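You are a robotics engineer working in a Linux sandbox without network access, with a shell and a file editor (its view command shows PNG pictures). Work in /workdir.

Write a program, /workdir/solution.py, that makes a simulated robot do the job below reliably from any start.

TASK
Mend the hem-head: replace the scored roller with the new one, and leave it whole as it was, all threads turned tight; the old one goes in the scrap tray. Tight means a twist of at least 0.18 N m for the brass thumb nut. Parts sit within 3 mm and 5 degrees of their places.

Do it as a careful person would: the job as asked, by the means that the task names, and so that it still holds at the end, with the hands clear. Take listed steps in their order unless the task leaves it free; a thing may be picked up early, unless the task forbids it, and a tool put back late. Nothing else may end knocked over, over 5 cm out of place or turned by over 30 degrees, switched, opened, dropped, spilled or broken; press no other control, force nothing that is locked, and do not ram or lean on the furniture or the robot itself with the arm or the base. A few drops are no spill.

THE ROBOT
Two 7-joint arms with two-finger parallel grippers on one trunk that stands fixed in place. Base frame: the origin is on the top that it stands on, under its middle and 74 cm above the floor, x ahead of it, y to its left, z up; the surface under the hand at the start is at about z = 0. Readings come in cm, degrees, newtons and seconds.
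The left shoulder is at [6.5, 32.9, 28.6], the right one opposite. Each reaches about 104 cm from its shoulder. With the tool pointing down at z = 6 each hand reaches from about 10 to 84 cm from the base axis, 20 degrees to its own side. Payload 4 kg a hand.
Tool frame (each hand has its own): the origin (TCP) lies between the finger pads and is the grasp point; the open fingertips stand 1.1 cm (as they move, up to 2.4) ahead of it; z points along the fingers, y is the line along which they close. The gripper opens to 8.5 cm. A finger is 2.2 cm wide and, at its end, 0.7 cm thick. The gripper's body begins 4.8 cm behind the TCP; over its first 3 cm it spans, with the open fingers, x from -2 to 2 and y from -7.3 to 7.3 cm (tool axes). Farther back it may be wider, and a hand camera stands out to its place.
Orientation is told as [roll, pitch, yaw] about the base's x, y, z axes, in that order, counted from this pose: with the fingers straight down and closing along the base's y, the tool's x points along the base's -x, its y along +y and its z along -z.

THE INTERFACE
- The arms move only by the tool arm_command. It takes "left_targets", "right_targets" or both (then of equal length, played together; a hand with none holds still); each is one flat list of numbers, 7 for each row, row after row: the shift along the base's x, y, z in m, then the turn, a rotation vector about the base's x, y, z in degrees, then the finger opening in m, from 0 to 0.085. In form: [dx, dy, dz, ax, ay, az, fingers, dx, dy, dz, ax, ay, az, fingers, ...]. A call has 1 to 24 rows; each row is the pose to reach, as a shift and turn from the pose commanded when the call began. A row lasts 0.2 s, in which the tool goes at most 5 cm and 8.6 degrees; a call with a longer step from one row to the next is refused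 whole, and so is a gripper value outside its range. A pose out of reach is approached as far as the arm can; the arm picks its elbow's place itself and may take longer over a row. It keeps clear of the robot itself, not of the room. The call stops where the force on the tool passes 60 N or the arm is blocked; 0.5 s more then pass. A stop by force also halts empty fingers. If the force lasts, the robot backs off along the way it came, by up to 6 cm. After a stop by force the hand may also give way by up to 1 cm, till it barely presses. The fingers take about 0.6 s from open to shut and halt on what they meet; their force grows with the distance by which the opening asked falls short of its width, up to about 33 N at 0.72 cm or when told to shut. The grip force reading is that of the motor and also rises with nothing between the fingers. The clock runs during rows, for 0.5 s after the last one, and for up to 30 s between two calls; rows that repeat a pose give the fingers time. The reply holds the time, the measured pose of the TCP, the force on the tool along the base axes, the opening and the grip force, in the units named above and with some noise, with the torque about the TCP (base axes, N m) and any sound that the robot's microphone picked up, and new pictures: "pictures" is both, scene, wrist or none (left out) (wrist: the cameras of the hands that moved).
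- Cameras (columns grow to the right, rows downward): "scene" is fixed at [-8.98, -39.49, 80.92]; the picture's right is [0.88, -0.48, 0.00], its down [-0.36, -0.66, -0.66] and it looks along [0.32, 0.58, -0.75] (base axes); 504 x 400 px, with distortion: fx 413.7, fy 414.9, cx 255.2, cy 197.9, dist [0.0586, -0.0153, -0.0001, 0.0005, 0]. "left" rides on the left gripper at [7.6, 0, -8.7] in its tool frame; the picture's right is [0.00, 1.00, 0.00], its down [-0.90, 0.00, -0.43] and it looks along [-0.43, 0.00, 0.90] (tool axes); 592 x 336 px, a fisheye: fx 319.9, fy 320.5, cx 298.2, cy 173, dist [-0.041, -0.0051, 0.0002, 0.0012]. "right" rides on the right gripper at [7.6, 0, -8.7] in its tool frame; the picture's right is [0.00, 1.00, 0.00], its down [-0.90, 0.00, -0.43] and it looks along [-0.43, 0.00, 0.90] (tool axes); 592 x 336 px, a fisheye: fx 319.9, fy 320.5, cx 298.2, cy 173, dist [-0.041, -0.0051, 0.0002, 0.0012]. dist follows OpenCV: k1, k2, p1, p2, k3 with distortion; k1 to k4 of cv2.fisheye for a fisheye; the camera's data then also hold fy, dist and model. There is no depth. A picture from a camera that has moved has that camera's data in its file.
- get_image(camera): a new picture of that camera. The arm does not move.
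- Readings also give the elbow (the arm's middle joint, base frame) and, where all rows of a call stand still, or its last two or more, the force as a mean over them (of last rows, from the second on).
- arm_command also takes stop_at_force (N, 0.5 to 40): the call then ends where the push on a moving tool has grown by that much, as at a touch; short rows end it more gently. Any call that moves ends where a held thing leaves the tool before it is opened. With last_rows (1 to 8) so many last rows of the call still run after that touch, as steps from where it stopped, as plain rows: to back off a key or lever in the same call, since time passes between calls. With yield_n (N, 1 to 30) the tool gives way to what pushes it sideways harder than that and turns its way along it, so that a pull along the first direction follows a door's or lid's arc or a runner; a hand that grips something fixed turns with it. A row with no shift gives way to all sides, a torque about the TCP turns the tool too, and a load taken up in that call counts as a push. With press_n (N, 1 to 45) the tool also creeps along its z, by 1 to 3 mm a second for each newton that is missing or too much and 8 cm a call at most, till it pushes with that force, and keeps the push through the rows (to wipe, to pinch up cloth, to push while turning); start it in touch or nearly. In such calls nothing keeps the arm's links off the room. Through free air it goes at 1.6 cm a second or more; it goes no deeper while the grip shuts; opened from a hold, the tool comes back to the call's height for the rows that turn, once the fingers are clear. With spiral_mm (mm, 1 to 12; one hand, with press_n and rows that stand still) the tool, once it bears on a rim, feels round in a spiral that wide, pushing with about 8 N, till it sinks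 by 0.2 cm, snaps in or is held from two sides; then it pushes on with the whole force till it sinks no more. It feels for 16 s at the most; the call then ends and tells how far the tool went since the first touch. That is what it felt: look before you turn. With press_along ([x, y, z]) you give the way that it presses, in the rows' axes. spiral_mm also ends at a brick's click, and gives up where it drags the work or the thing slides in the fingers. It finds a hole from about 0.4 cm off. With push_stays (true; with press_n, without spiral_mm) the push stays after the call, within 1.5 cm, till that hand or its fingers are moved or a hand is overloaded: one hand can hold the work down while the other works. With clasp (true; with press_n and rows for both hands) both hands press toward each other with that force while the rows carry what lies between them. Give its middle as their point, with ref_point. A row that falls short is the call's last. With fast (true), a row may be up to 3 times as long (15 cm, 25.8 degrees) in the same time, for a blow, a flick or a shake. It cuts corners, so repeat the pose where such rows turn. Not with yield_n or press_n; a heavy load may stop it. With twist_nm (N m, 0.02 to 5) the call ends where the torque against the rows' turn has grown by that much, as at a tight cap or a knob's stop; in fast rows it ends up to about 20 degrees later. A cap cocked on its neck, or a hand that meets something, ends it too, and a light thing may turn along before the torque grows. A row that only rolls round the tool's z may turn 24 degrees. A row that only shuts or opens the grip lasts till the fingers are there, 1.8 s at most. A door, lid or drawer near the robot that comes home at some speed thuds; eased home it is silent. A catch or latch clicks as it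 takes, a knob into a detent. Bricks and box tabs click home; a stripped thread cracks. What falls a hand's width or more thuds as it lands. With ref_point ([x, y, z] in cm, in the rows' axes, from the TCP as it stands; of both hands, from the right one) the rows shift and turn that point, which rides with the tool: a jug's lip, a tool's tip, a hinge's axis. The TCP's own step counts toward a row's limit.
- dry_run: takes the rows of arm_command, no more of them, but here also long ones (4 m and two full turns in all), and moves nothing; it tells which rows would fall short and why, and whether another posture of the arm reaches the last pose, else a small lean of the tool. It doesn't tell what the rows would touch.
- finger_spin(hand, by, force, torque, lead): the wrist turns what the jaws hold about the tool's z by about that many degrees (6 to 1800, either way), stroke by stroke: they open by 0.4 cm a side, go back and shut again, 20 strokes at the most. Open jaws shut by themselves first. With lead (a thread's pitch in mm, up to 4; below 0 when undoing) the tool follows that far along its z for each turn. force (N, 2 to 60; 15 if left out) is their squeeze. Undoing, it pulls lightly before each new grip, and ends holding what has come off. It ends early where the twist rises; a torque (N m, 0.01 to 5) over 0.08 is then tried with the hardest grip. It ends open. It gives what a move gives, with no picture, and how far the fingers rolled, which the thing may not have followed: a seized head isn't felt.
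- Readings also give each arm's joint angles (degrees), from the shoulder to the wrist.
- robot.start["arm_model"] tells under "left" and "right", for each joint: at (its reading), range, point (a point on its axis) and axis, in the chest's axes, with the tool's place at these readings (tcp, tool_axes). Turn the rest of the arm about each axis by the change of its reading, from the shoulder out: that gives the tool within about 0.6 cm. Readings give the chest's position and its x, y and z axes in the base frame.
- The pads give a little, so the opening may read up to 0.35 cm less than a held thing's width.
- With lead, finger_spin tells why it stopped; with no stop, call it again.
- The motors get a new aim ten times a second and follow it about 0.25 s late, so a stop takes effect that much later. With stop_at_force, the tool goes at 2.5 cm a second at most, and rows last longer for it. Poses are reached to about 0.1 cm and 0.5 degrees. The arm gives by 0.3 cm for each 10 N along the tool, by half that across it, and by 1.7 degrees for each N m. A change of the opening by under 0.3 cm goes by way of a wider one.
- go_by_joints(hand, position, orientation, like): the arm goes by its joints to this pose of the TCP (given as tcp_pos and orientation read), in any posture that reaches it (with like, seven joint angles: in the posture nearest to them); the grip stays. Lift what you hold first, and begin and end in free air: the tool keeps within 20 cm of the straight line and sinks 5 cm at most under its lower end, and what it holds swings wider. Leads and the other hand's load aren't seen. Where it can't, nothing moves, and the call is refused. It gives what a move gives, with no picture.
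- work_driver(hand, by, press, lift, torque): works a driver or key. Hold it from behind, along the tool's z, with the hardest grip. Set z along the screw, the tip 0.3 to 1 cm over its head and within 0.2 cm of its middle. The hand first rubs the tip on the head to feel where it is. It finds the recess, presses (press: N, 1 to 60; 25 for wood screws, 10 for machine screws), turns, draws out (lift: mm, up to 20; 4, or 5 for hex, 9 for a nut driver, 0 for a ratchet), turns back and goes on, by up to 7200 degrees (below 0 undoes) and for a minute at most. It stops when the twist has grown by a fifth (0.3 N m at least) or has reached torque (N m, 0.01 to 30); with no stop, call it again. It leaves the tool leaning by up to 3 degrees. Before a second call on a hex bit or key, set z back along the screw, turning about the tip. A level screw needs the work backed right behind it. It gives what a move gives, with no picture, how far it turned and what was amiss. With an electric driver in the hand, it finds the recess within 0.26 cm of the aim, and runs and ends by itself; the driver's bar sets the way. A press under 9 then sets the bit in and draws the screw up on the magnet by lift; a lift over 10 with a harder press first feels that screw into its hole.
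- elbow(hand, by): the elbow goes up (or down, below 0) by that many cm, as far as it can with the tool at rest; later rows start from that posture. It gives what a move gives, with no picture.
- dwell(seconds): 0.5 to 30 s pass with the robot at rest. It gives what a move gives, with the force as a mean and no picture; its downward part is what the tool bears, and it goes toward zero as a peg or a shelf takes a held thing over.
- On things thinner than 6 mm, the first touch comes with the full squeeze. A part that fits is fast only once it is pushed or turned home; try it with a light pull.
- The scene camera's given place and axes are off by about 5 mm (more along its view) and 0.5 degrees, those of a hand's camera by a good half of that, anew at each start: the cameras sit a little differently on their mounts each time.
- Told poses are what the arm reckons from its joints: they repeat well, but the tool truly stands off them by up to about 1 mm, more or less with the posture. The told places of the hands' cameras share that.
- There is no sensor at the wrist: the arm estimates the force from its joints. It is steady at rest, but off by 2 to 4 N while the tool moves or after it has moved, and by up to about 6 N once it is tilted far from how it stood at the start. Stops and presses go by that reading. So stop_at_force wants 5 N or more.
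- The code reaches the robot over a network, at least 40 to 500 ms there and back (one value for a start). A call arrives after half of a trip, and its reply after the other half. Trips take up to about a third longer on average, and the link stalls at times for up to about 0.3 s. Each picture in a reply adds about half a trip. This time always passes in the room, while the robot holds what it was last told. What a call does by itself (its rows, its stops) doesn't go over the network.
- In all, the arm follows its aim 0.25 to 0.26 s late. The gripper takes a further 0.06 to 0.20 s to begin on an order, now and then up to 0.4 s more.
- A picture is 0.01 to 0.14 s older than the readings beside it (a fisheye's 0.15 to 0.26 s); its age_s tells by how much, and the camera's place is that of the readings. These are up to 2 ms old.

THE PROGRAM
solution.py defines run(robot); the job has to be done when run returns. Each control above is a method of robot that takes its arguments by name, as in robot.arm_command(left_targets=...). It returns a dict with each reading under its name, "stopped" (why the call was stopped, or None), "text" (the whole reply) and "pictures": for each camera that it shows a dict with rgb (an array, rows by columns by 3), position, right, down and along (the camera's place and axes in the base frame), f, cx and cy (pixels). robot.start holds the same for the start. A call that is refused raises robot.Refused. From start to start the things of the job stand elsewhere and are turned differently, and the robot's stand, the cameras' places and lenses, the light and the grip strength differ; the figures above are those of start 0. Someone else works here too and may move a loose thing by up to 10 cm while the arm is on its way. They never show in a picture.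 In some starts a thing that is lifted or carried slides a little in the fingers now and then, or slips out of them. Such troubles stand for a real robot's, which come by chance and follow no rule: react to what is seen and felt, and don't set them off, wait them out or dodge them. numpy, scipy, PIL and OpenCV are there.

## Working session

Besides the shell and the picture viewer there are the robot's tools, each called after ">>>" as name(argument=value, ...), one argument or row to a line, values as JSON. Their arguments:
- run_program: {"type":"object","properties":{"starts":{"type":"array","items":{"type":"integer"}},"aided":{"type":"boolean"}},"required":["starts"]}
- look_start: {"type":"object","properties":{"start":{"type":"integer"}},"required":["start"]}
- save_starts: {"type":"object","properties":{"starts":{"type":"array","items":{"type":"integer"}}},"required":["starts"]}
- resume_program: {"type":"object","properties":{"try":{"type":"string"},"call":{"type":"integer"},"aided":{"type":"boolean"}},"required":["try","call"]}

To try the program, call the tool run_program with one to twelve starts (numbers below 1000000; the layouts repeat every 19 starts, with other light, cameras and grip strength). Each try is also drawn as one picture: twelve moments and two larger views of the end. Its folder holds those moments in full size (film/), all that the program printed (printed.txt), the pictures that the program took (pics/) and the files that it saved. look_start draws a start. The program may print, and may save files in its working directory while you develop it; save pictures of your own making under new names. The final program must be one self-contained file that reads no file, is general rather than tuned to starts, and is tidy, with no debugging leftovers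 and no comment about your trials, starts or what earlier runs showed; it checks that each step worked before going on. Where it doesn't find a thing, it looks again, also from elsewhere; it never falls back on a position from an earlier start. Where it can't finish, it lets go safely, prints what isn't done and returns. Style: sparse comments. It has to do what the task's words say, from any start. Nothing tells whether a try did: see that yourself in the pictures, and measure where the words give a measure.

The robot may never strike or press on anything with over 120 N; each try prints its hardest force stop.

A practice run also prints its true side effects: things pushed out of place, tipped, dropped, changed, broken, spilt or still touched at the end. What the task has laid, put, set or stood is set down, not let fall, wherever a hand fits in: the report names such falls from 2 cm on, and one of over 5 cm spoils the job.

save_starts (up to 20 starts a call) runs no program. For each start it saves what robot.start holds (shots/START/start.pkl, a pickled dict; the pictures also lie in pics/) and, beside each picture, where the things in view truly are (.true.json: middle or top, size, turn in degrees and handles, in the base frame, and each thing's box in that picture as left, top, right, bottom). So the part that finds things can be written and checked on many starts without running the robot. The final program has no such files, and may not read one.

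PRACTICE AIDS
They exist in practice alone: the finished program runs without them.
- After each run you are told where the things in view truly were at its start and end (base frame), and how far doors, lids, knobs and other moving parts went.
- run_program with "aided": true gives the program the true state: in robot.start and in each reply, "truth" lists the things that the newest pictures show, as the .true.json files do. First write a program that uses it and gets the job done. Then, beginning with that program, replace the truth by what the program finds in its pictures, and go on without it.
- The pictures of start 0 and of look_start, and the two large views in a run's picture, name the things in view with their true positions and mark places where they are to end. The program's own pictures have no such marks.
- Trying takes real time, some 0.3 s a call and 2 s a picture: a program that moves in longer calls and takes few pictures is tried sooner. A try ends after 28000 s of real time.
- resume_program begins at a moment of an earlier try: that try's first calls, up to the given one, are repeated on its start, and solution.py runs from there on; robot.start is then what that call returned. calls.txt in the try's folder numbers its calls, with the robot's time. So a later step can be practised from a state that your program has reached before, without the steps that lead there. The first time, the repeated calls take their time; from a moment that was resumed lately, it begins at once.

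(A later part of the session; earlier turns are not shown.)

```bash
cd /workdir && cat > dev/l.sh <<'E'
#!/bin/bash
# l.sh run fromline toline
sed -n "$2,$3p" runs/$1/log.txt | grep -v "dwell\|stops so far: [0-9]*$\|every row" | sed -E "s/ +/ /g; s/'//g; s/, /,/g; s/ F \[[^]]*\] [-0-9.]+//; s/arm_c //; s/stop_at_force/s/; s/right hand would fall short: //; s/ \(1 is at the shoulder\)//" | awk '/\. dry/{d++; if(d>2) next} !/\. dry/{if(d>2) print "   (" d " dry)"; d=0} {print}' | cut -c1-${W:-150}
E
chmod +x dev/l.sh; n=$(grep -n "== DROP" runs/030_start16/log.txt | head -1 | cut -d: -f1); dev/l.sh 030_start16 $n 260 | head -90
```

```text
== DROP post nut [ 16.84 8.78 18.36 -1.47 -14.89 -185.71] call 85 t 0
 . 86 176.1 [16.86,8.83,18.44] [-0.2,14.9,174.3] w 2.96 34.5 j [111,27,35,103,0,53,-84] 
 . 87 177.2 [16.87,8.78,18.36] [-0.2,14.9,174.3] w 4.24 0.0 j [111,27,35,103,0,53,-84] 
 . 88 178.4 [16.82,8.76,19.84] [0.1,0.0,174.6] w 4.24 0.1 j [96,24,29,100,-13,60,-68] 
 . 89 180.2 [16.84,8.76,19.82] [0.1,-0.1,174.5] w 0.0 28.2 j [96,24,29,100,-14,60,-68] 
== recover call 89 t 180.2
 . 90 181.5 [16.84,8.76,19.82] [0.1,-0.1,174.5] w 1.48 0.0 j [96,24,29,100,-14,60,-68] 
== search post nut call 90 t 181.5
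 . 91 185.1 [16.85,8.76,19.98] [0.1,0.0,114.9] w 8.48 0.1 j [106,27,45,100,-21,62,-120] 
 . 92 elbow {by: 20} 186.3 [16.84,8.77,19.99] [0.1,0.0,115.0] w 8.48 0.1 j [102,26,38,100,-18,61,-123] 
 . 95 191.1 [16.84,8.8,19.96] [0.1,0.3,-159.9] w 8.48 0.1 j [87,23,16,99,-7,59,-48] 
 . 98 195.8 [16.84,8.78,19.99] [0.1,0.0,-75.1] w 8.48 0.0 j [73,23,-4,99,2,58,28] 
 fallen 100 post nut 0.68 [29.21 -4.34 1.19] T 58 err [ 0.11 -0.14 -0.11] true [29.1,-4.2,1.3] tilt 59 yaw 82.0
 . 101 210.6 [29.23,-4.35,25.79] [-0.1,0.0,-75.1] w 8.48 0.0 j [51,11,0,103,0,66,54] 
 . 104 215.4 [29.23,-4.39,25.71] [0.1,-0.2,-160.0] w 8.48 0.1 j [61,11,13,104,-3,66,-28] 
 . 107 220.2 [29.2,-4.34,25.76] [-0.1,0.0,115.0] w 8.48 0.0 j [72,12,26,104,-6,66,-110] 
 fallen 109 post nut 0.67 [29.1 -4.19 1.09] T 60 err [ 0. 0.01 -0.21] true [29.1,-4.2,1.3] tilt 59 yaw 82.0
== lay_aside post nut call 109 t 221.4
 . dry 110 row 13,14,15,16,17 (row 13: the arm would meet the robots body; short by 0.0 cm and 47.0 degrees; another posture of the arm reaches the la
 . dry 111 row 13,14,15,16,17 (row 13: joint 6,7 at its end; short by 0.2 cm and 34.0 degrees; another posture of the arm reaches the last pose)
   (3 dry)
 choose [ 28.29 -4.16 2.63 -1.67 -39.97 -182.39] (array([-2.]),array([2.]))
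 . 114 236.3 [25.48,-4.03,5.91] [0.2,39.9,177.8] w 4.47 0.0 j [116,44,36,136,67,17,-157] 
 . 115 elbow {by: 20} 237.8 [25.55,-4.06,5.94] [0.1,39.9,177.7] w 4.47 0.0 j [105,41,20,136,76,28,-167] 
 . 116 {s: 8} 239.9 [27.16,-4.1,4.01] [0.1,39.8,177.7] w 4.47 0.0 j [109,46,30,136,85,19,-174] 
 ! 116 right hand out of reach,approached as far as the arm can: row 7 (row 7: the arm would meet the robots body; short by 0.5 cm and 0.0 degrees)
 . 117 242.0 [25.48,-4.02,5.91] [0.0,39.8,177.7] w 4.47 0.1 j [109,42,26,136,74,24,-164] 
== recover call 117 t 242.0
 . 118 242.9 [25.51,-4.04,5.89] [0.1,39.8,177.7] w 4.47 0.0 j [109,42,26,136,74,24,-164] 
== lay_aside post nut call 118 t 242.9
 choose [ 28.67 -4.17 2.71 -0.83 -19.98 -2.39] (array([-2.]),array([2.5]))
 . 120 248.2 [26.31,-4.06,10.71] [30.5,6.4,-102.4] w 4.47 0.0 j [84,26,4,133,62,34,-62] 
 . 121 253.1 [27.06,-4.09,11.53] [8.0,-20.6,-23.5] w 4.47 0.1 j [58,23,-18,129,54,36,38] 
 . 122 255.0 [27.21,-4.12,6.75] [-0.2,-19.7,-2.4] w 4.47 0.1 j [58,30,-16,130,64,30,48] 
 . 123 {s: 8} 257.7 [28.7,-4.18,2.7] [-0.1,-19.7,-2.5] w 4.47 0.0 j [60,37,-9,131,77,25,36] 
 confirm 125 0.22 [29.88 -4.23 0.64] [ 8.9 60. -172.1] err [-0.3 0.21 -0.11] true [29.4,-4.4,1.2] tilt 47 yaw 78.0
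== recover call 125 t 258.9
 . 126 260.1 [28.7,-4.17,2.73] [-0.1,-19.7,-2.5] w 4.47 0.1 j [60,37,-9,131,78,25,36] 
== search post nut call 126 t 260.1
 . 127 263.7 [29.15,-4.22,25.78] [0.1,0.2,-74.9] w 8.48 0.0 j [29,13,-26,103,6,66,47] 
 . 130 268.5 [29.14,-4.17,25.73] [0.0,0.1,-160.3] w 8.48 0.1 j [40,12,-14,103,3,65,-35] 
 . 133 273.3 [29.16,-4.18,25.75] [0.1,-0.1,115.2] w 8.48 0.0 j [49,12,-2,103,0,65,-116] 
 fallen 135 post nut 0.64 [29.44 -4.31 1.3 ] T 46 err [0.04 0.09 0.1 ] true [29.4,-4.4,1.2] tilt 47 yaw 78.0
 . 136 288.1 [29.46,-4.31,27.25] [0.0,-0.1,115.3] w 8.48 0.0 j [49,11,-2,101,0,68,-116] 
 . 139 292.9 [29.46,-4.31,27.23] [0.0,0.2,-160.1] w 8.48 0.1 j [40,11,-13,101,3,68,-34] 
 . 142 297.7 [29.45,-4.28,27.18] [-0.1,0.3,-75.1] w 8.48 0.1 j [29,13,-26,100,6,68,48] 
 fallen 144 post nut 0.72 [29.39 -4.35 0.95] T 50 err [-0.01 0.05 -0.25] true [29.4,-4.4,1.2] tilt 47 yaw 78.0
== lay_aside post nut call 144 t 298.9
 choose [ 28.96 -4.36 2.59 0.37 -20. 1.05] (array([-2.5]),array([2.5]))
 . 146 312.3 [27.44,-4.38,6.59] [0.0,-19.9,0.8] w 4.47 0.1 j [56,30,-17,132,69,29,46] 
 . 147 {s: 8} 314.9 [29.01,-4.41,2.56] [0.0,-19.9,0.8] w 4.47 0.5 j [58,37,-11,132,84,25,33] 
 confirm 149 0.58 [30.2 -4.32 0.37] [ 4.4 42.5 -172.6] err [ 0.19 0.07 -0.17] true [29.4,-4.4,1.2] tilt 47 yaw 78.0
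 . 150 318.1 [29.01,-4.39,2.6] [0.0,-19.9,1.2] w 2.91 34.7 j [58,37,-11,132,85,25,33] 
 . dry 151 row 13,14,15,16 (row 13: joint 6,7 at its end; short by 0.8 cm and 82.0 degrees; another posture of the arm reaches the last pose)
 . dry 152 row 13,14,15,16,17 (row 13: joint 6,7 at its end; short by 0.9 cm and 76.0 degrees; another posture of the arm reaches the last pose)
   (25 dry)
== recover call 175 t 318.1
== lay_aside post nut call 175 t 318.1
 . dry 176 row 13,14,15,16 (row 13: joint 6,7 at its end; short by 0.8 cm and 82.0 degrees; another posture of the arm reaches the last pose)
 . dry 177 row 13,14,15,16,17 (row 13: joint 6,7 at its end; short by 0.9 cm and 76.0 degrees; another posture of the arm reaches the last pose)
   (25 dry)
== recover call 200 t 318.1
== lay_aside post nut call 200 t 318.1
 . dry 201 row 13,14,15,16 (row 13: joint 6,7 at its end; short by 0.8 cm and 82.0 degrees; another posture of the arm reaches the last pose)
 . dry 202 row 13,14,15,16,17 (row 13: joint 6,7 at its end; short by 0.9 cm and 76.0 degrees; another posture of the arm reaches the last pose)
   (25 dry)
== recover call 225 t 318.1
== lay_aside post nut call 225 t 318.1
 . dry 226 row 13,14,15,16 (row 13: joint 6,7 at its end; short by 0.8 cm and 82.0 degrees; another posture of the arm reaches the last pose)
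 . dry 227 row 13,14,15,16,17 (row 13: joint 6,7 at its end; short by 0.9 cm and 76.0 degrees; another posture of the arm reaches the last pose)
   (25 dry)
== recover call 250 t 318.1
== lay_aside post nut call 250 t 318.1
 . dry 251 row 13,14,15,16 (row 13: joint 6,7 at its end; short by 0.8 cm and 82.0 degrees; another posture of the arm reaches the last pose)
```

```bash
cd /workdir && grep "dry 1[5-7]" runs/030_start16/log.txt | sed -E 's/right hand would fall short: //; s/ \(1 is at the shoulder\)//; s/; another.*//' | cut -c8-130 | head -25; tail -12 runs/030_start16/log.txt | grep -v dry | sed -E "s/ +/ /g" | cut -c1-170; cat dev/map.py | head -30; python3 dev/map.py 030_start16:175 2>&1 | tail -3
```

```text
 dry 151 row 13, 14, 15, 16 (row 13: joint 6, 7 at its end; short by 0.8 cm and 82.0 degrees
 dry 152 row 13, 14, 15, 16, 17 (row 13: joint 6, 7 at its end; short by 0.9 cm and 76.0 degrees
 dry 153 row 13, 14, 15, 16, 17 (row 13: joint 6, 7 at its end; short by 0.9 cm and 69.0 degrees
 dry 154 row 13, 14, 15, 16 (row 13: joint 6, 7 at its end; short by 0.7 cm and 76.0 degrees
 dry 155 row 13, 14, 15, 16 (row 13: joint 6, 7 at its end; short by 1.7 cm and 85.0 degrees
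 dry 156 row 13, 14, 15, 16 (row 13: joint 6, 7 at its end; short by 1.5 cm and 80.0 degrees
 dry 157 row 13, 14, 15, 16, 17 (row 13: joint 6, 7 at its end; short by 1.2 cm and 64.0 degrees
 dry 158 row 13, 14, 15, 16 (row 13: joint 6, 7 at its end; short by 0.7 cm and 69.0 degrees
 dry 159 row 13, 14, 15, 16 (row 13: joint 6, 7 at its end; short by 0.9 cm and 87.0 degrees
 dry 160 row 13, 14, 15, 16, 17 (row 13: joint 6, 7 at its end; short by 0.7 cm and 62.0 degrees
 dry 161 row 13, 14, 15, 16, 17 (row 13: joint 6, 7 at its end; short by 1.1 cm and 60.0 degrees
 dry 162 row 13, 14, 15, 16 (row 13: joint 6, 7 at its end; short by 1.0 cm and 52.0 degrees
 dry 163 row 13, 14, 15, 16, 17 (row 13: joint 6, 7 at its end; short by 1.0 cm and 82.0 degrees
 dry 164 row 13, 14, 15, 16, 17 (row 13: joint 6, 7 at its end; short by 1.7 cm and 87.0 degrees
 dry 165 row 13, 14, 15, 16, 17 (row 13: joint 6, 7 at its end; short by 1.6 cm and 82.0 degrees
 dry 166 row 13, 14, 15, 16, 17 (row 13: joint 6, 7 at its end; short by 1.4 cm and 76.0 degrees
 dry 167 row 13, 14, 15, 16 (row 13: joint 6, 7 at its end; short by 0.5 cm and 68.0 degrees
 dry 168 row 13, 14, 15, 16 (row 13: joint 4 at its end; short by 4.6 cm and 242.0 degrees
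 dry 169 row 13, 14, 15, 16 (row 13: joint 6, 7 at its end; short by 0.6 cm and 53.0 degrees
 dry 170 row 13, 14, 15, 16 (row 13: joint 6, 7 at its end; short by 0.9 cm and 49.0 degrees
 dry 171 row 13, 14, 15, 16 (row 13: joint 6, 7 at its end; short by 0.5 cm and 58.0 degrees
 dry 172 row 13, 14, 15, 16, 17 (row 13: joint 6, 7 at its end; short by 1.3 cm and 70.0 degrees
 dry 173 row 13, 14, 15 (row 13: joint 6, 7 at its end; short by 0.9 cm and 50.0 degrees
 dry 174 row 13, 14, 15, 16, 17, 18 (row 13: joint 6, 7 at its end; short by 1.6 cm and 87.0 degrees
 dry 175 row 13, 14, 15, 16, 17, 18 (row 13: joint 6, 7 at its end; short by 1.6 cm and 83.0 degrees
 . 326 arm_c {'stop_at_force': 6} 359.8 [29.0, -4.38, 2.6] [0.0, -19.9, 1.2] F [-0.2, 1.4, 0.2] -0.17 w 2.91 34.4 j [58, 37, -11, 132, 85, 25, 33] STOP
 . 327 arm_c 361.0 [29.0, -4.38, 2.6] [0.0, -19.9, 1.2] F [-0.3, 1.0, -0.2] -0.17 w 4.39 0.1 j [58, 37, -11, 132, 85, 25, 33] 
 . 328 arm_c 366.0 [31.73, -9.43, 29.34] [1.4, 1.6, -134.9] F [0.8, -0.6, -0.4] 0.07 w 8.53 0.1 j [22, 7, -24, 102, 4, 70, -2] 
 . 329 arm_c 367.3 [31.97, -10.06, 33.03] [0.0, 0.2, -150.0] F [0.3, 0.0, 0.2] -0.16 w 8.53 0.0 j [22, 6, -21, 96, 2, 78, -14] 
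exec(open('dev/util.py').read())
ims=[]
for a in sys.argv[1:]:
    r,n=a.split(':');L=looks(r);ks=list(L);vs=[L[k] for k in ks[:5]];v=L[min(ks,key=lambda k:abs(k-int(n)))];b,P=bench_of(v)
    for w in vs: w.camera=w.told.nudged(v.s['mount'])
    acc=sum(sample(w.image,w.project(b.cells))*w.shows(b.cells)[...,None] for w in vs)/np.maximum(sum(w.shows(b.cells)*1 for w in vs),1)[...,None]
    h=b.heights();m=cv2.applyColorMap((np.sqrt(h/33)*255).astype(np.uint8),cv2.COLORMAP_JET)
    room=b.room_for(P['bevelled roller']);m[room>0]=(np.clip(room[room>0]*15+100,0,255))[:,None]
    i=np.vstack([acc[::-1,::-1,::-1].clip(0,255).astype(np.uint8),m[::-1,::-1]]).copy();i=cv2.resize(i,None,fx=1.6,fy=1.6);cv2.putText(i,a[5:],(3,12),0,.4,(0,255,0));ims.append(i)
sheet(ims,3)
                       ~~~~~^^^
  File "<string>", line 30, in looks
FileNotFoundError: [Errno 2] No such file or directory: '030_start16/events.pkl'
```

```bash
cd /workdir && grep -v "^      \.\|stops so far" runs/030_start9/log.txt | sed -E "s/ +/ /g" | awk '/DROP spacer/{p=1} p' | cut -c1-140 | head -32
```

```text
== DROP spacer [ 18.47 13.37 16.48 0.04 -0.08 -144.38] call 361 t 0
 ! 362 heard: thud
== recover call 364 t 763.9
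== search spacer call 365 t 765.2
 fallen 375 spacer 0.72 [18.27 11.89 1.8 ] T 0 err [-0.03 -0.01 -0. ] true [18.3, 11.9, 1.8] tilt 0 yaw -83.0
 fallen 385 spacer 0.7 [18.26 11.91 1.8 ] T 0 err [-0.04 0.01 -0. ] true [18.3, 11.9, 1.8] tilt 0 yaw -83.0
== refit spacer call 385 t 802.2
 . choose [ 18.26 11.91 3.79 0. 0. -105. ] (array([-0.5]), array([0.5]))
 confirm 390 0.08 [18.26 11.91 1.2 ] [ 0. 0. -172.3] 
== recover call 390 t 813.5
== search spacer call 391 t 815.6
 fallen 400 spacer 0.74 [18.25 11.88 1.8 ] T 0 err [-0.05 -0.02 0. ] true [18.3, 11.9, 1.8] tilt 0 yaw -83.0
 fallen 409 spacer 0.72 [18.26 11.9 1.8 ] T 0 err [-0.04 0. 0. ] true [18.3, 11.9, 1.8] tilt 0 yaw -83.0
== refit spacer call 409 t 850.9
 . choose [ 18.26 11.9 3.79 0. 0. -105. ] (array([-0.5]), array([0.5]))
 confirm 414 0.07 [18.26 11.9 1.2 ] [ 0. 0. -171.1] 
== recover call 414 t 862.3
== search spacer call 415 t 864.5
 fallen 424 spacer 0.73 [18.26 11.9 1.8 ] T 0 err [-0.04 0. 0. ] true [18.3, 11.9, 1.8] tilt 0 yaw -83.0
 fallen 433 spacer 0.73 [18.23 11.92 1.8 ] T 0 err [-0.07 0.02 -0. ] true [18.3, 11.9, 1.8] tilt 0 yaw -83.0
== refit spacer call 433 t 899.5
 . choose [ 18.23 11.92 3.79 0. 0. -105. ] (array([-0.5]), array([0.5]))
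 confirm 438 0.08 [18.23 11.92 1.2 ] [ 0. 0. 172.] 
== recover call 438 t 910.8
== search spacer call 439 t 912.5
 fallen 449 spacer 0.76 [18.26 11.9 1.8 ] T 0 err [-0.04 0. 0. ] true [18.3, 11.9, 1.8] tilt 0 yaw -83.0
 fallen 458 spacer 0.72 [18.26 11.91 1.8 ] T 0 err [-0.04 0.01 0. ] true [18.3, 11.9, 1.8] tilt 0 yaw -83.0
== refit spacer call 458 t 949.3
 . choose [ 18.26 11.91 3.79 0. 0. -105. ] (array([-0.5]), array([0.5]))
 confirm 463 0.11 [18.26 11.91 1.2 ] [ 0. 0. -172.4] 
== recover call 463 t 961.0
== search spacer call 464 t 963.0
```

```bash
cd /workdir && grep -v "^      \.\|stops so far" runs/030_start11/log.txt | sed -E "s/ +/ /g" | awk '/DROP/{p=1} p' | grep -v "regard\|lower gap\|\. choose\|find " | cut -c1-130 | awk '/DROP bridge/{p=1} p||/DROP/' | head -70
```

```text
== DROP post nut [ 44. -28. 6.22 -59.86 -46.77 -232. ] call 86 t 0
== DROP bevelled roller [ 31.6 -28.79 9.69 12.45 -26.28 -154.64] call 219 t 0
== DROP spacer [ 22.83 -1.85 16.77 10.26 -20.79 -153.75] call 242 t 0
== DROP bridge [ 30.5 -7.27 22. 0.05 -0. -119.32] call 405 t 0
 ! 406 heard: thud
== recover call 408 t 741.0
== search bridge call 409 t 742.0
 fallen 419 bridge 0.82 [32.4 -9.87 1.5 ] T 90 err [-0. 0.03 0. ] true [32.4, -9.9, 1.5] tilt 90 yaw -4.0
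 fallen 429 bridge 0.82 [32.37 -9.85 1.5 ] T 90 err [-0.03 0.05 0. ] true [32.4, -9.9, 1.5] tilt 90 yaw -4.0
== refit bridge call 429 t 774.2
== drag bridge call 429 t 774.2
 choose [32.37 -9.85 5.43 0. 0. -5. ] (array([1.5]), array([1.]))
== search bridge call 435 t 790.4
 fallen 445 bridge 0.88 [ 32.48 -10.78 1.64] T 67 err [-0.02 0.02 0.04] true [32.5, -10.8, 1.6] tilt 66 yaw -7.0
 fallen 455 bridge 0.53 [ 33.65 -10.9 1.69] T 67 err [ 1.15 -0.1 0.09] true [32.5, -10.8, 1.6] tilt 66 yaw -7.0
 choose [ 33.07 -10.66 2.83 -11.31 -27.78 -202.16] (array([-1.5]), array([0.5]))
 confirm 462 0.61 [ 33.46 -11.39 1.45] [ 66.9 -1.2 172.9] err [ 1.03 -0.05 0.09] true [32.5, -10.8, 1.6] tilt 66 yaw -7.0
== recover call 463 t 844.7
== search bridge call 464 t 846.0
 fallen 473 bridge 0.91 [ 32.38 -10.71 1.5 ] T 79 err [-0.12 -0.21 0. ] true [32.5, -10.5, 1.5] tilt 90 yaw -22.0
 fallen 482 bridge 0.92 [ 32.4 -10.69 1.59] T 79 err [-0.1 -0.19 0.09] true [32.5, -10.5, 1.5] tilt 90 yaw -22.0
== refit bridge call 482 t 879.8
== drag bridge call 482 t 879.8
== search bridge call 491 t 896.1
 fallen 500 bridge 0.85 [ 31.43 -13.23 1.6 ] T 73 err [-0.27 -0.33 0.1 ] true [31.7, -12.9, 1.5] tilt 90 yaw -30.0
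 fallen 509 bridge 0.8 [ 31.65 -12.86 1.5 ] T 90 err [-0.05 0.04 0. ] true [31.7, -12.9, 1.5] tilt 90 yaw -30.0
 choose [ 31.46 -12.75 2.74 -5.06 -8.62 -210.42] (array([0.5]), array([1.41]))
 confirm 514 0.9 [ 31.81 -12.28 1.5 ] [-89.1 -3.5 149.9] err [-0.19 0.1 0.01] true [31.7, -12.9, 1.5] tilt 90 yaw -30.0
== recover call 515 t 938.3
== search bridge call 516 t 939.5
 fallen 525 bridge 0.77 [ 31.64 -12.91 1.5 ] T 90 err [ 0.04 -0.01 -0. ] true [31.6, -12.9, 1.5] tilt 90 yaw -30.0
 fallen 534 bridge 0.79 [ 31.61 -12.91 1.5 ] T 90 err [ 0.01 -0.01 -0. ] true [31.6, -12.9, 1.5] tilt 90 yaw -30.0
== refit bridge call 534 t 969.5
== drag bridge call 534 t 969.5
== search bridge call 541 t 987.1
 fallen 550 bridge 0.85 [ 30.19 -15.52 1.5 ] T 90 err [-0.01 -0.02 0. ] true [30.2, -15.5, 1.5] tilt 90 yaw -56.0
 fallen 560 bridge 0.79 [ 30.22 -15.53 1.5 ] T 90 err [ 0.02 -0.03 0. ] true [30.2, -15.5, 1.5] tilt 90 yaw -56.0
 confirm 565 0.9 [ 30.61 -15.19 1.5 ] [-90.1 -2.1 123. ] err [-0.09 -0.01 -0. ] true [30.2, -15.5, 1.5] tilt 90 yaw -56.0
== recover call 566 t 1034.0
== search bridge call 567 t 1035.1
 fallen 576 bridge 0.82 [ 30.42 -15.55 1.5 ] T 90 err [0.02 0.05 0. ] true [30.4, -15.6, 1.5] tilt 90 yaw -11.0
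 fallen 585 bridge 0.88 [ 30.4 -15.55 1.5 ] T 90 err [0. 0.05 0. ] true [30.4, -15.6, 1.5] tilt 90 yaw -11.0
== refit bridge call 585 t 1066.3
== drag bridge call 585 t 1066.3
== search bridge call 591 t 1080.8
 fallen 600 bridge 0.89 [ 31.23 -11.7 1.5 ] T 90 err [0.03 0. 0. ] true [31.2, -11.7, 1.5] tilt 90 yaw -11.0
 fallen 610 bridge 0.58 [ 32.38 -11.94 1.5 ] T 90 err [ 1.18 -0.24 0. ] true [31.2, -11.7, 1.5] tilt 90 yaw -11.0
 choose [ 31.73 -11.85 2.91 -4.15 -31.31 -176.11] (array([1.12]), array([2.]))
 confirm 616 0.47 [ 32.28 -12.54 1.5 ] [ 90.2 -0.9 168.8] err [ 1.2 -0.25 -0. ] true [31.2, -11.7, 1.5] tilt 90 yaw -11.0
== recover call 617 t 1129.0
== search bridge call 620 t 1152.4
 fallen 629 bridge 0.85 [ 31.21 -12.15 1.5 ] T 90 err [0.01 0.05 0. ] true [31.2, -12.2, 1.5] tilt 90 yaw 2.0
 fallen 638 bridge 0.6 [ 30.08 -12.21 1.5 ] T 90 err [-1.12 -0.01 0. ] true [31.2, -12.2, 1.5] tilt 90 yaw 2.0
== refit bridge call 638 t 1183.3
== drag bridge call 638 t 1183.3
== search bridge call 644 t 1198.5
 fallen 653 bridge 0.81 [ 31.47 -15.94 1.5 ] T 90 err [-0.03 0.06 0. ] true [31.5, -16.0, 1.5] tilt 90 yaw 3.0
 fallen 662 bridge 0.88 [ 31.51 -15.93 1.5 ] T 90 err [0.01 0.07 0. ] true [31.5, -16.0, 1.5] tilt 90 yaw 3.0
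 choose [ 32.11 -16.47 2.73 26.55 29.92 -221.58] (array([1.]), array([0.71]))
== recover call 667 t 1246.0
== refit bridge call 668 t 1247.1
== drag bridge call 668 t 1247.1
== search bridge call 675 t 1263.4
 fallen 684 bridge 0.83 [ 31.87 -19.18 1.5 ] T 90 err [-0.03 0.02 -0. ] true [31.9, -19.2, 1.5] tilt 90 yaw -18.0
 fallen 693 bridge 0.79 [ 30.75 -19.13 1.63] T 77 err [-1.15 0.07 0.13] true [31.9, -19.2, 1.5] tilt 90 yaw -18.0
 choose [ 30.96 -19.2 2.87 3.18 9.48 -198.53] (array([1.12]), array([2.83]))
 confirm 698 0.33 [ 30.94 -18.58 1.5 ] [-77.2 1.3 161.5] err [-1.15 0.07 0.13] true [31.9, -19.2, 1.5] tilt 90 yaw -18.0
== recover call 698 t 1305.0
== search bridge call 699 t 1306.4
 fallen 708 bridge 0.85 [ 31.76 -19.45 1.58] T 78 err [-0.14 -0.25 0.08] true [31.9, -19.2, 1.5] tilt 90 yaw -18.0
```

View /workdir/runs/030_start11/film.png

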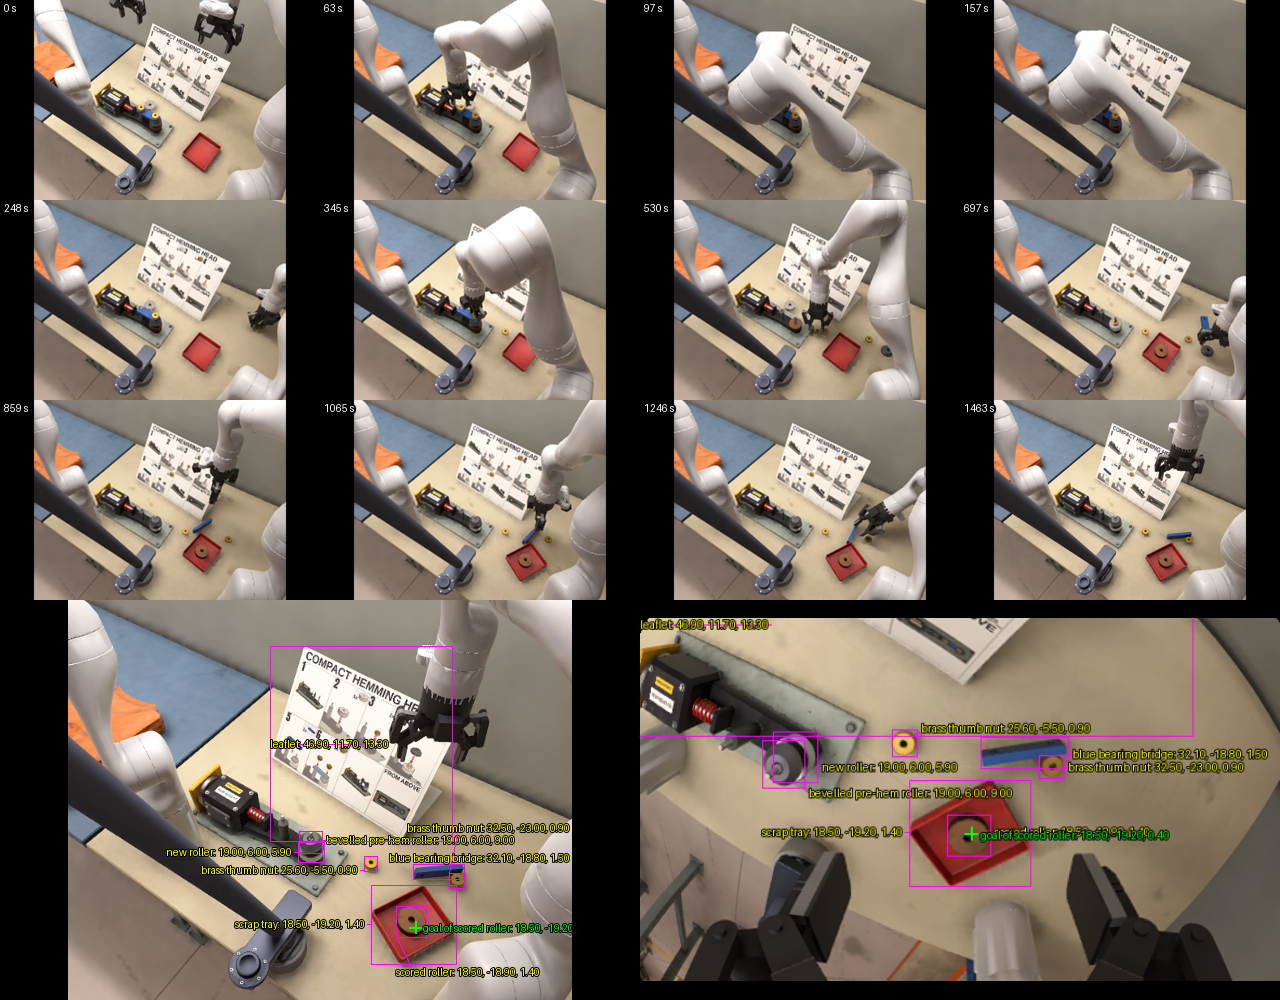

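```bash
cd /workdir && grep -n "def topple" -A16 src_v1/f_job.py src_v2/f_job.py | cut -d- -f3- | cut -c1-130 | head -36; cat dev/util.py; cat dev/t5.py | head -30
```

```text
src_v2/f_job.py:230:    def topple(self, part):
        """Pushes the part between the open fingers over."""
        state, self.lost = raised(self.arm.state, part.width / 2), part
        self.arm.follow([state])
        self.arm.approach(np.r_[hand_pose(state)((0, part.width + 0.5, 0)), state[3:]], 0.4, 6)
        raise Setback(f"the {part.name} stood on its edge")

    def take(self, part):
        if self.held is part:
            return
        self.seize(part)
        if part.threaded and part.on_head:
            self.unscrew(part)
        seen = self.arm.pose.inverse() * part.pose
        self.held, self.grasp = part, part.about(seen(part.middle) * [1, 0, 1], turn(0, part.slant(seen), 0))
        if part.on_head:
            self.lift_off()
import json,glob,os,sys,pickle
for _f in sorted(glob.glob('/workdir/src/[a-y]_*.py')): exec(compile(open(_f).read(),_f,'exec'))
CAMAX=np.array([[0,1,0],[.9026,0,.4305],[.4305,0,-.9026]]).T
def load(f,mount=np.zeros(6),opening=8.5):
    p=json.load(open(f[:-4]+'.json'));p['rgb']=cv2.imread(f)[:,:,::-1].copy()
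    told=Pose(np.array(p['position']),np.column_stack([p[k] for k in('right','down','along')]))
    hand=told*Pose(np.array([-7.6,0,8.7]),CAMAX).inverse();v=View(p,mount,[hand(s) for s in gripper_solids(opening)]);v.hand=hand;v.rgb=p['rgb'];v.f=f;return v
def crop(v,model,pose,txt='',S=300):
    pts,n,w=v.edges(model,pose);px=v.project(pose(pts));al=v.project(pose(model[:,0]))
    c=(al.max(0)+al.min(0))/2;h=max((al.max(0)-al.min(0)).max()*.7,20);k=S/2/h
    M=np.array([[k,0,S/2-k*c[0]],[0,k,S/2-k*c[1]]]);i=cv2.warpAffine(v.rgb[:,:,::-1],M,(S,S),flags=cv2.INTER_CUBIC)
    for q in px@M[:,:2].T+M[:,2]: cv2.circle(i,tuple(np.round(q).astype(int)),1,(0,255,0),-1)
    i=i[::-1,::-1].copy()
    for j,t in enumerate(txt.split('\n')): cv2.putText(i,t,(3,12+13*j),0,.42,(255,255,0),1)
    return i
def sheet(ims,cols,f='m0.png'):
    ims=ims+[ims[0]*0]*(-len(ims)%cols);cv2.imwrite(f,np.vstack([np.hstack(ims[i:i+cols]) for i in range(0,len(ims),cols)]))
np.set_printoptions(precision=3,suppress=True,linewidth=170)
def solve(obs,x0,sig,reaches=(12,8,5,3,2,2)):
    x=x0.copy()
    for reach in reaches:
        ms=[]
        for v,m,p in obs(x):
            mt=v.match(m,p,reach);idx=[np.argmin(length(m[:,0]-q)) for q in mt[0]];ms.append((idx,mt))
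        def err(x): return np.concatenate([(x-x0)/sig]+[v.residuals((m[i,0],*mt[1:]),p,reach/3) for (v,m,p),(i,mt) in zip(obs(x),ms)])
        x=least_squares(err,x,method='lm',xtol=1e-5,ftol=1e-5).x
    return x
def looks(run):
    out={};fs=iter(sorted(glob.glob(f'{run}/pics/*_right.png'),key=lambda f:int(os.path.basename(f).split('_')[0]))[1:])
    for e in pickle.load(open(f'{run}/events.pkl','rb')):
        if e[0]=='look':
            s=e[3];f=next(fs);p=json.load(open(f[:-4]+'.json'));p['rgb']=cv2.imread(f)[:,:,::-1].copy()
            hand=Pose(*s['hand']);v=View(p,s['mount'],[hand(x) for x in gripper_solids(s['width'])]);v.hand=hand;v.rgb=p['rgb'];v.s=s;v.truth=e[2];v.n=e[1];v.f=f;v.run=run;out[e[1]]=v
    return out
def bench_of(v):
    parts=make_parts();b=Bench(parts);s=v.s
    for p in parts: p.pose=s['poses'][p.name] and Pose(*s['poses'][p.name])
    b.head=Pose(*s['head']);b.table_tint=s['tint'];b.bare=np.unpackbits(s['bare'])[:b.bare.size].reshape(b.bare.shape)>0;b.leaflet=s['leaflet'].astype(float)
    return b,{p.name:p for p in parts}
def desc(p): return f"{p.place.round(2)} {Rotation.from_matrix(p.axes).as_euler('xyz', degrees=True).round(1)}"
exec(open('dev/util.py').read())
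import time,re
from multiprocessing import Pool
cv2.setNumThreads(1)
NAMES={'scored roller':'scored roller','new roller':'new roller','spacer':'bronze spacer','bevelled roller':'bevelled pre-hem roller','bridge':'blue bearing bridge','shaft nut':'brass thumb nut','post nut':'brass thumb nut'}
def bench2(v):
    parts=make_parts();b=Bench(parts);s=v.s
    for p in parts: p.pose=s['poses'][p.name] and Pose(*s['poses'][p.name]);p.home=s['homes'][p.name] and Pose(*s['homes'][p.name])
    b.head=Pose(*s['head']);b.table_tint=s['tint'];lf=s['leaflet'].astype(float);bare=np.unpackbits(s['bare'])[:lf.size].reshape(lf.shape)>0
    n,m=b.bare.shape;b.bare=bare[-n:,-m:];b.leaflet=lf[-n:,-m:]
    return b,{p.name:p for p in parts}
cases=[]
for run in [r for a in sys.argv[1:] for r in sorted(glob.glob(a))]:
    L=None;seen={}
    for l in open(run+'/log.txt'):
        m=re.match(r'  fallen (\d+) ([a-z ]+) ',l)
        if not m:continue
        L=L or looks(run);n=int(m[1]);vs=[v for k,v in L.items() if k<=n][-3:];vs=[v for v in vs if length((v.hand.place-vs[-1].hand.place)[:2])<1]
        b,P=bench2(vs[-1]);p=P[m[2]]
        ts=[t for v in vs+[w for k,w in L.items() if k>n][:0] for t in v.truth if t['name']==NAMES[p.name]]
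        if 'nut' in p.name:
            o=P['post nut' if p.name=='shaft nut' else 'shaft nut'];ts=[t for t in ts if length(o.pose(o.middle)-t['centre'])>1.2]
        ts=[t for t in ts if np.abs(vs[-1].hand.place-t['centre'])[:2].max()<16]
        key=(p.name,str(ts[0]['centre']) if ts else tuple(vs[-1].hand.place.round(-1)));seen[key]=seen.get(key,0)+1
        if seen[key]<=2: cases.append((run,n,vs,p.name,ts[0] if ts else None))
def one(k):
    run,n,vs,name,t=cases[k];b,P=bench2(vs[-1]);p=P[name];t0=time.time();near=vs[-1].hand.place
    span=18 if not t or length((near-t['centre'])[:2])>.6 else 4
    q,pose=b.find_fallen(vs,p,near,span);c=pose(p.middle);tl=pose.tilt
    if t:
```

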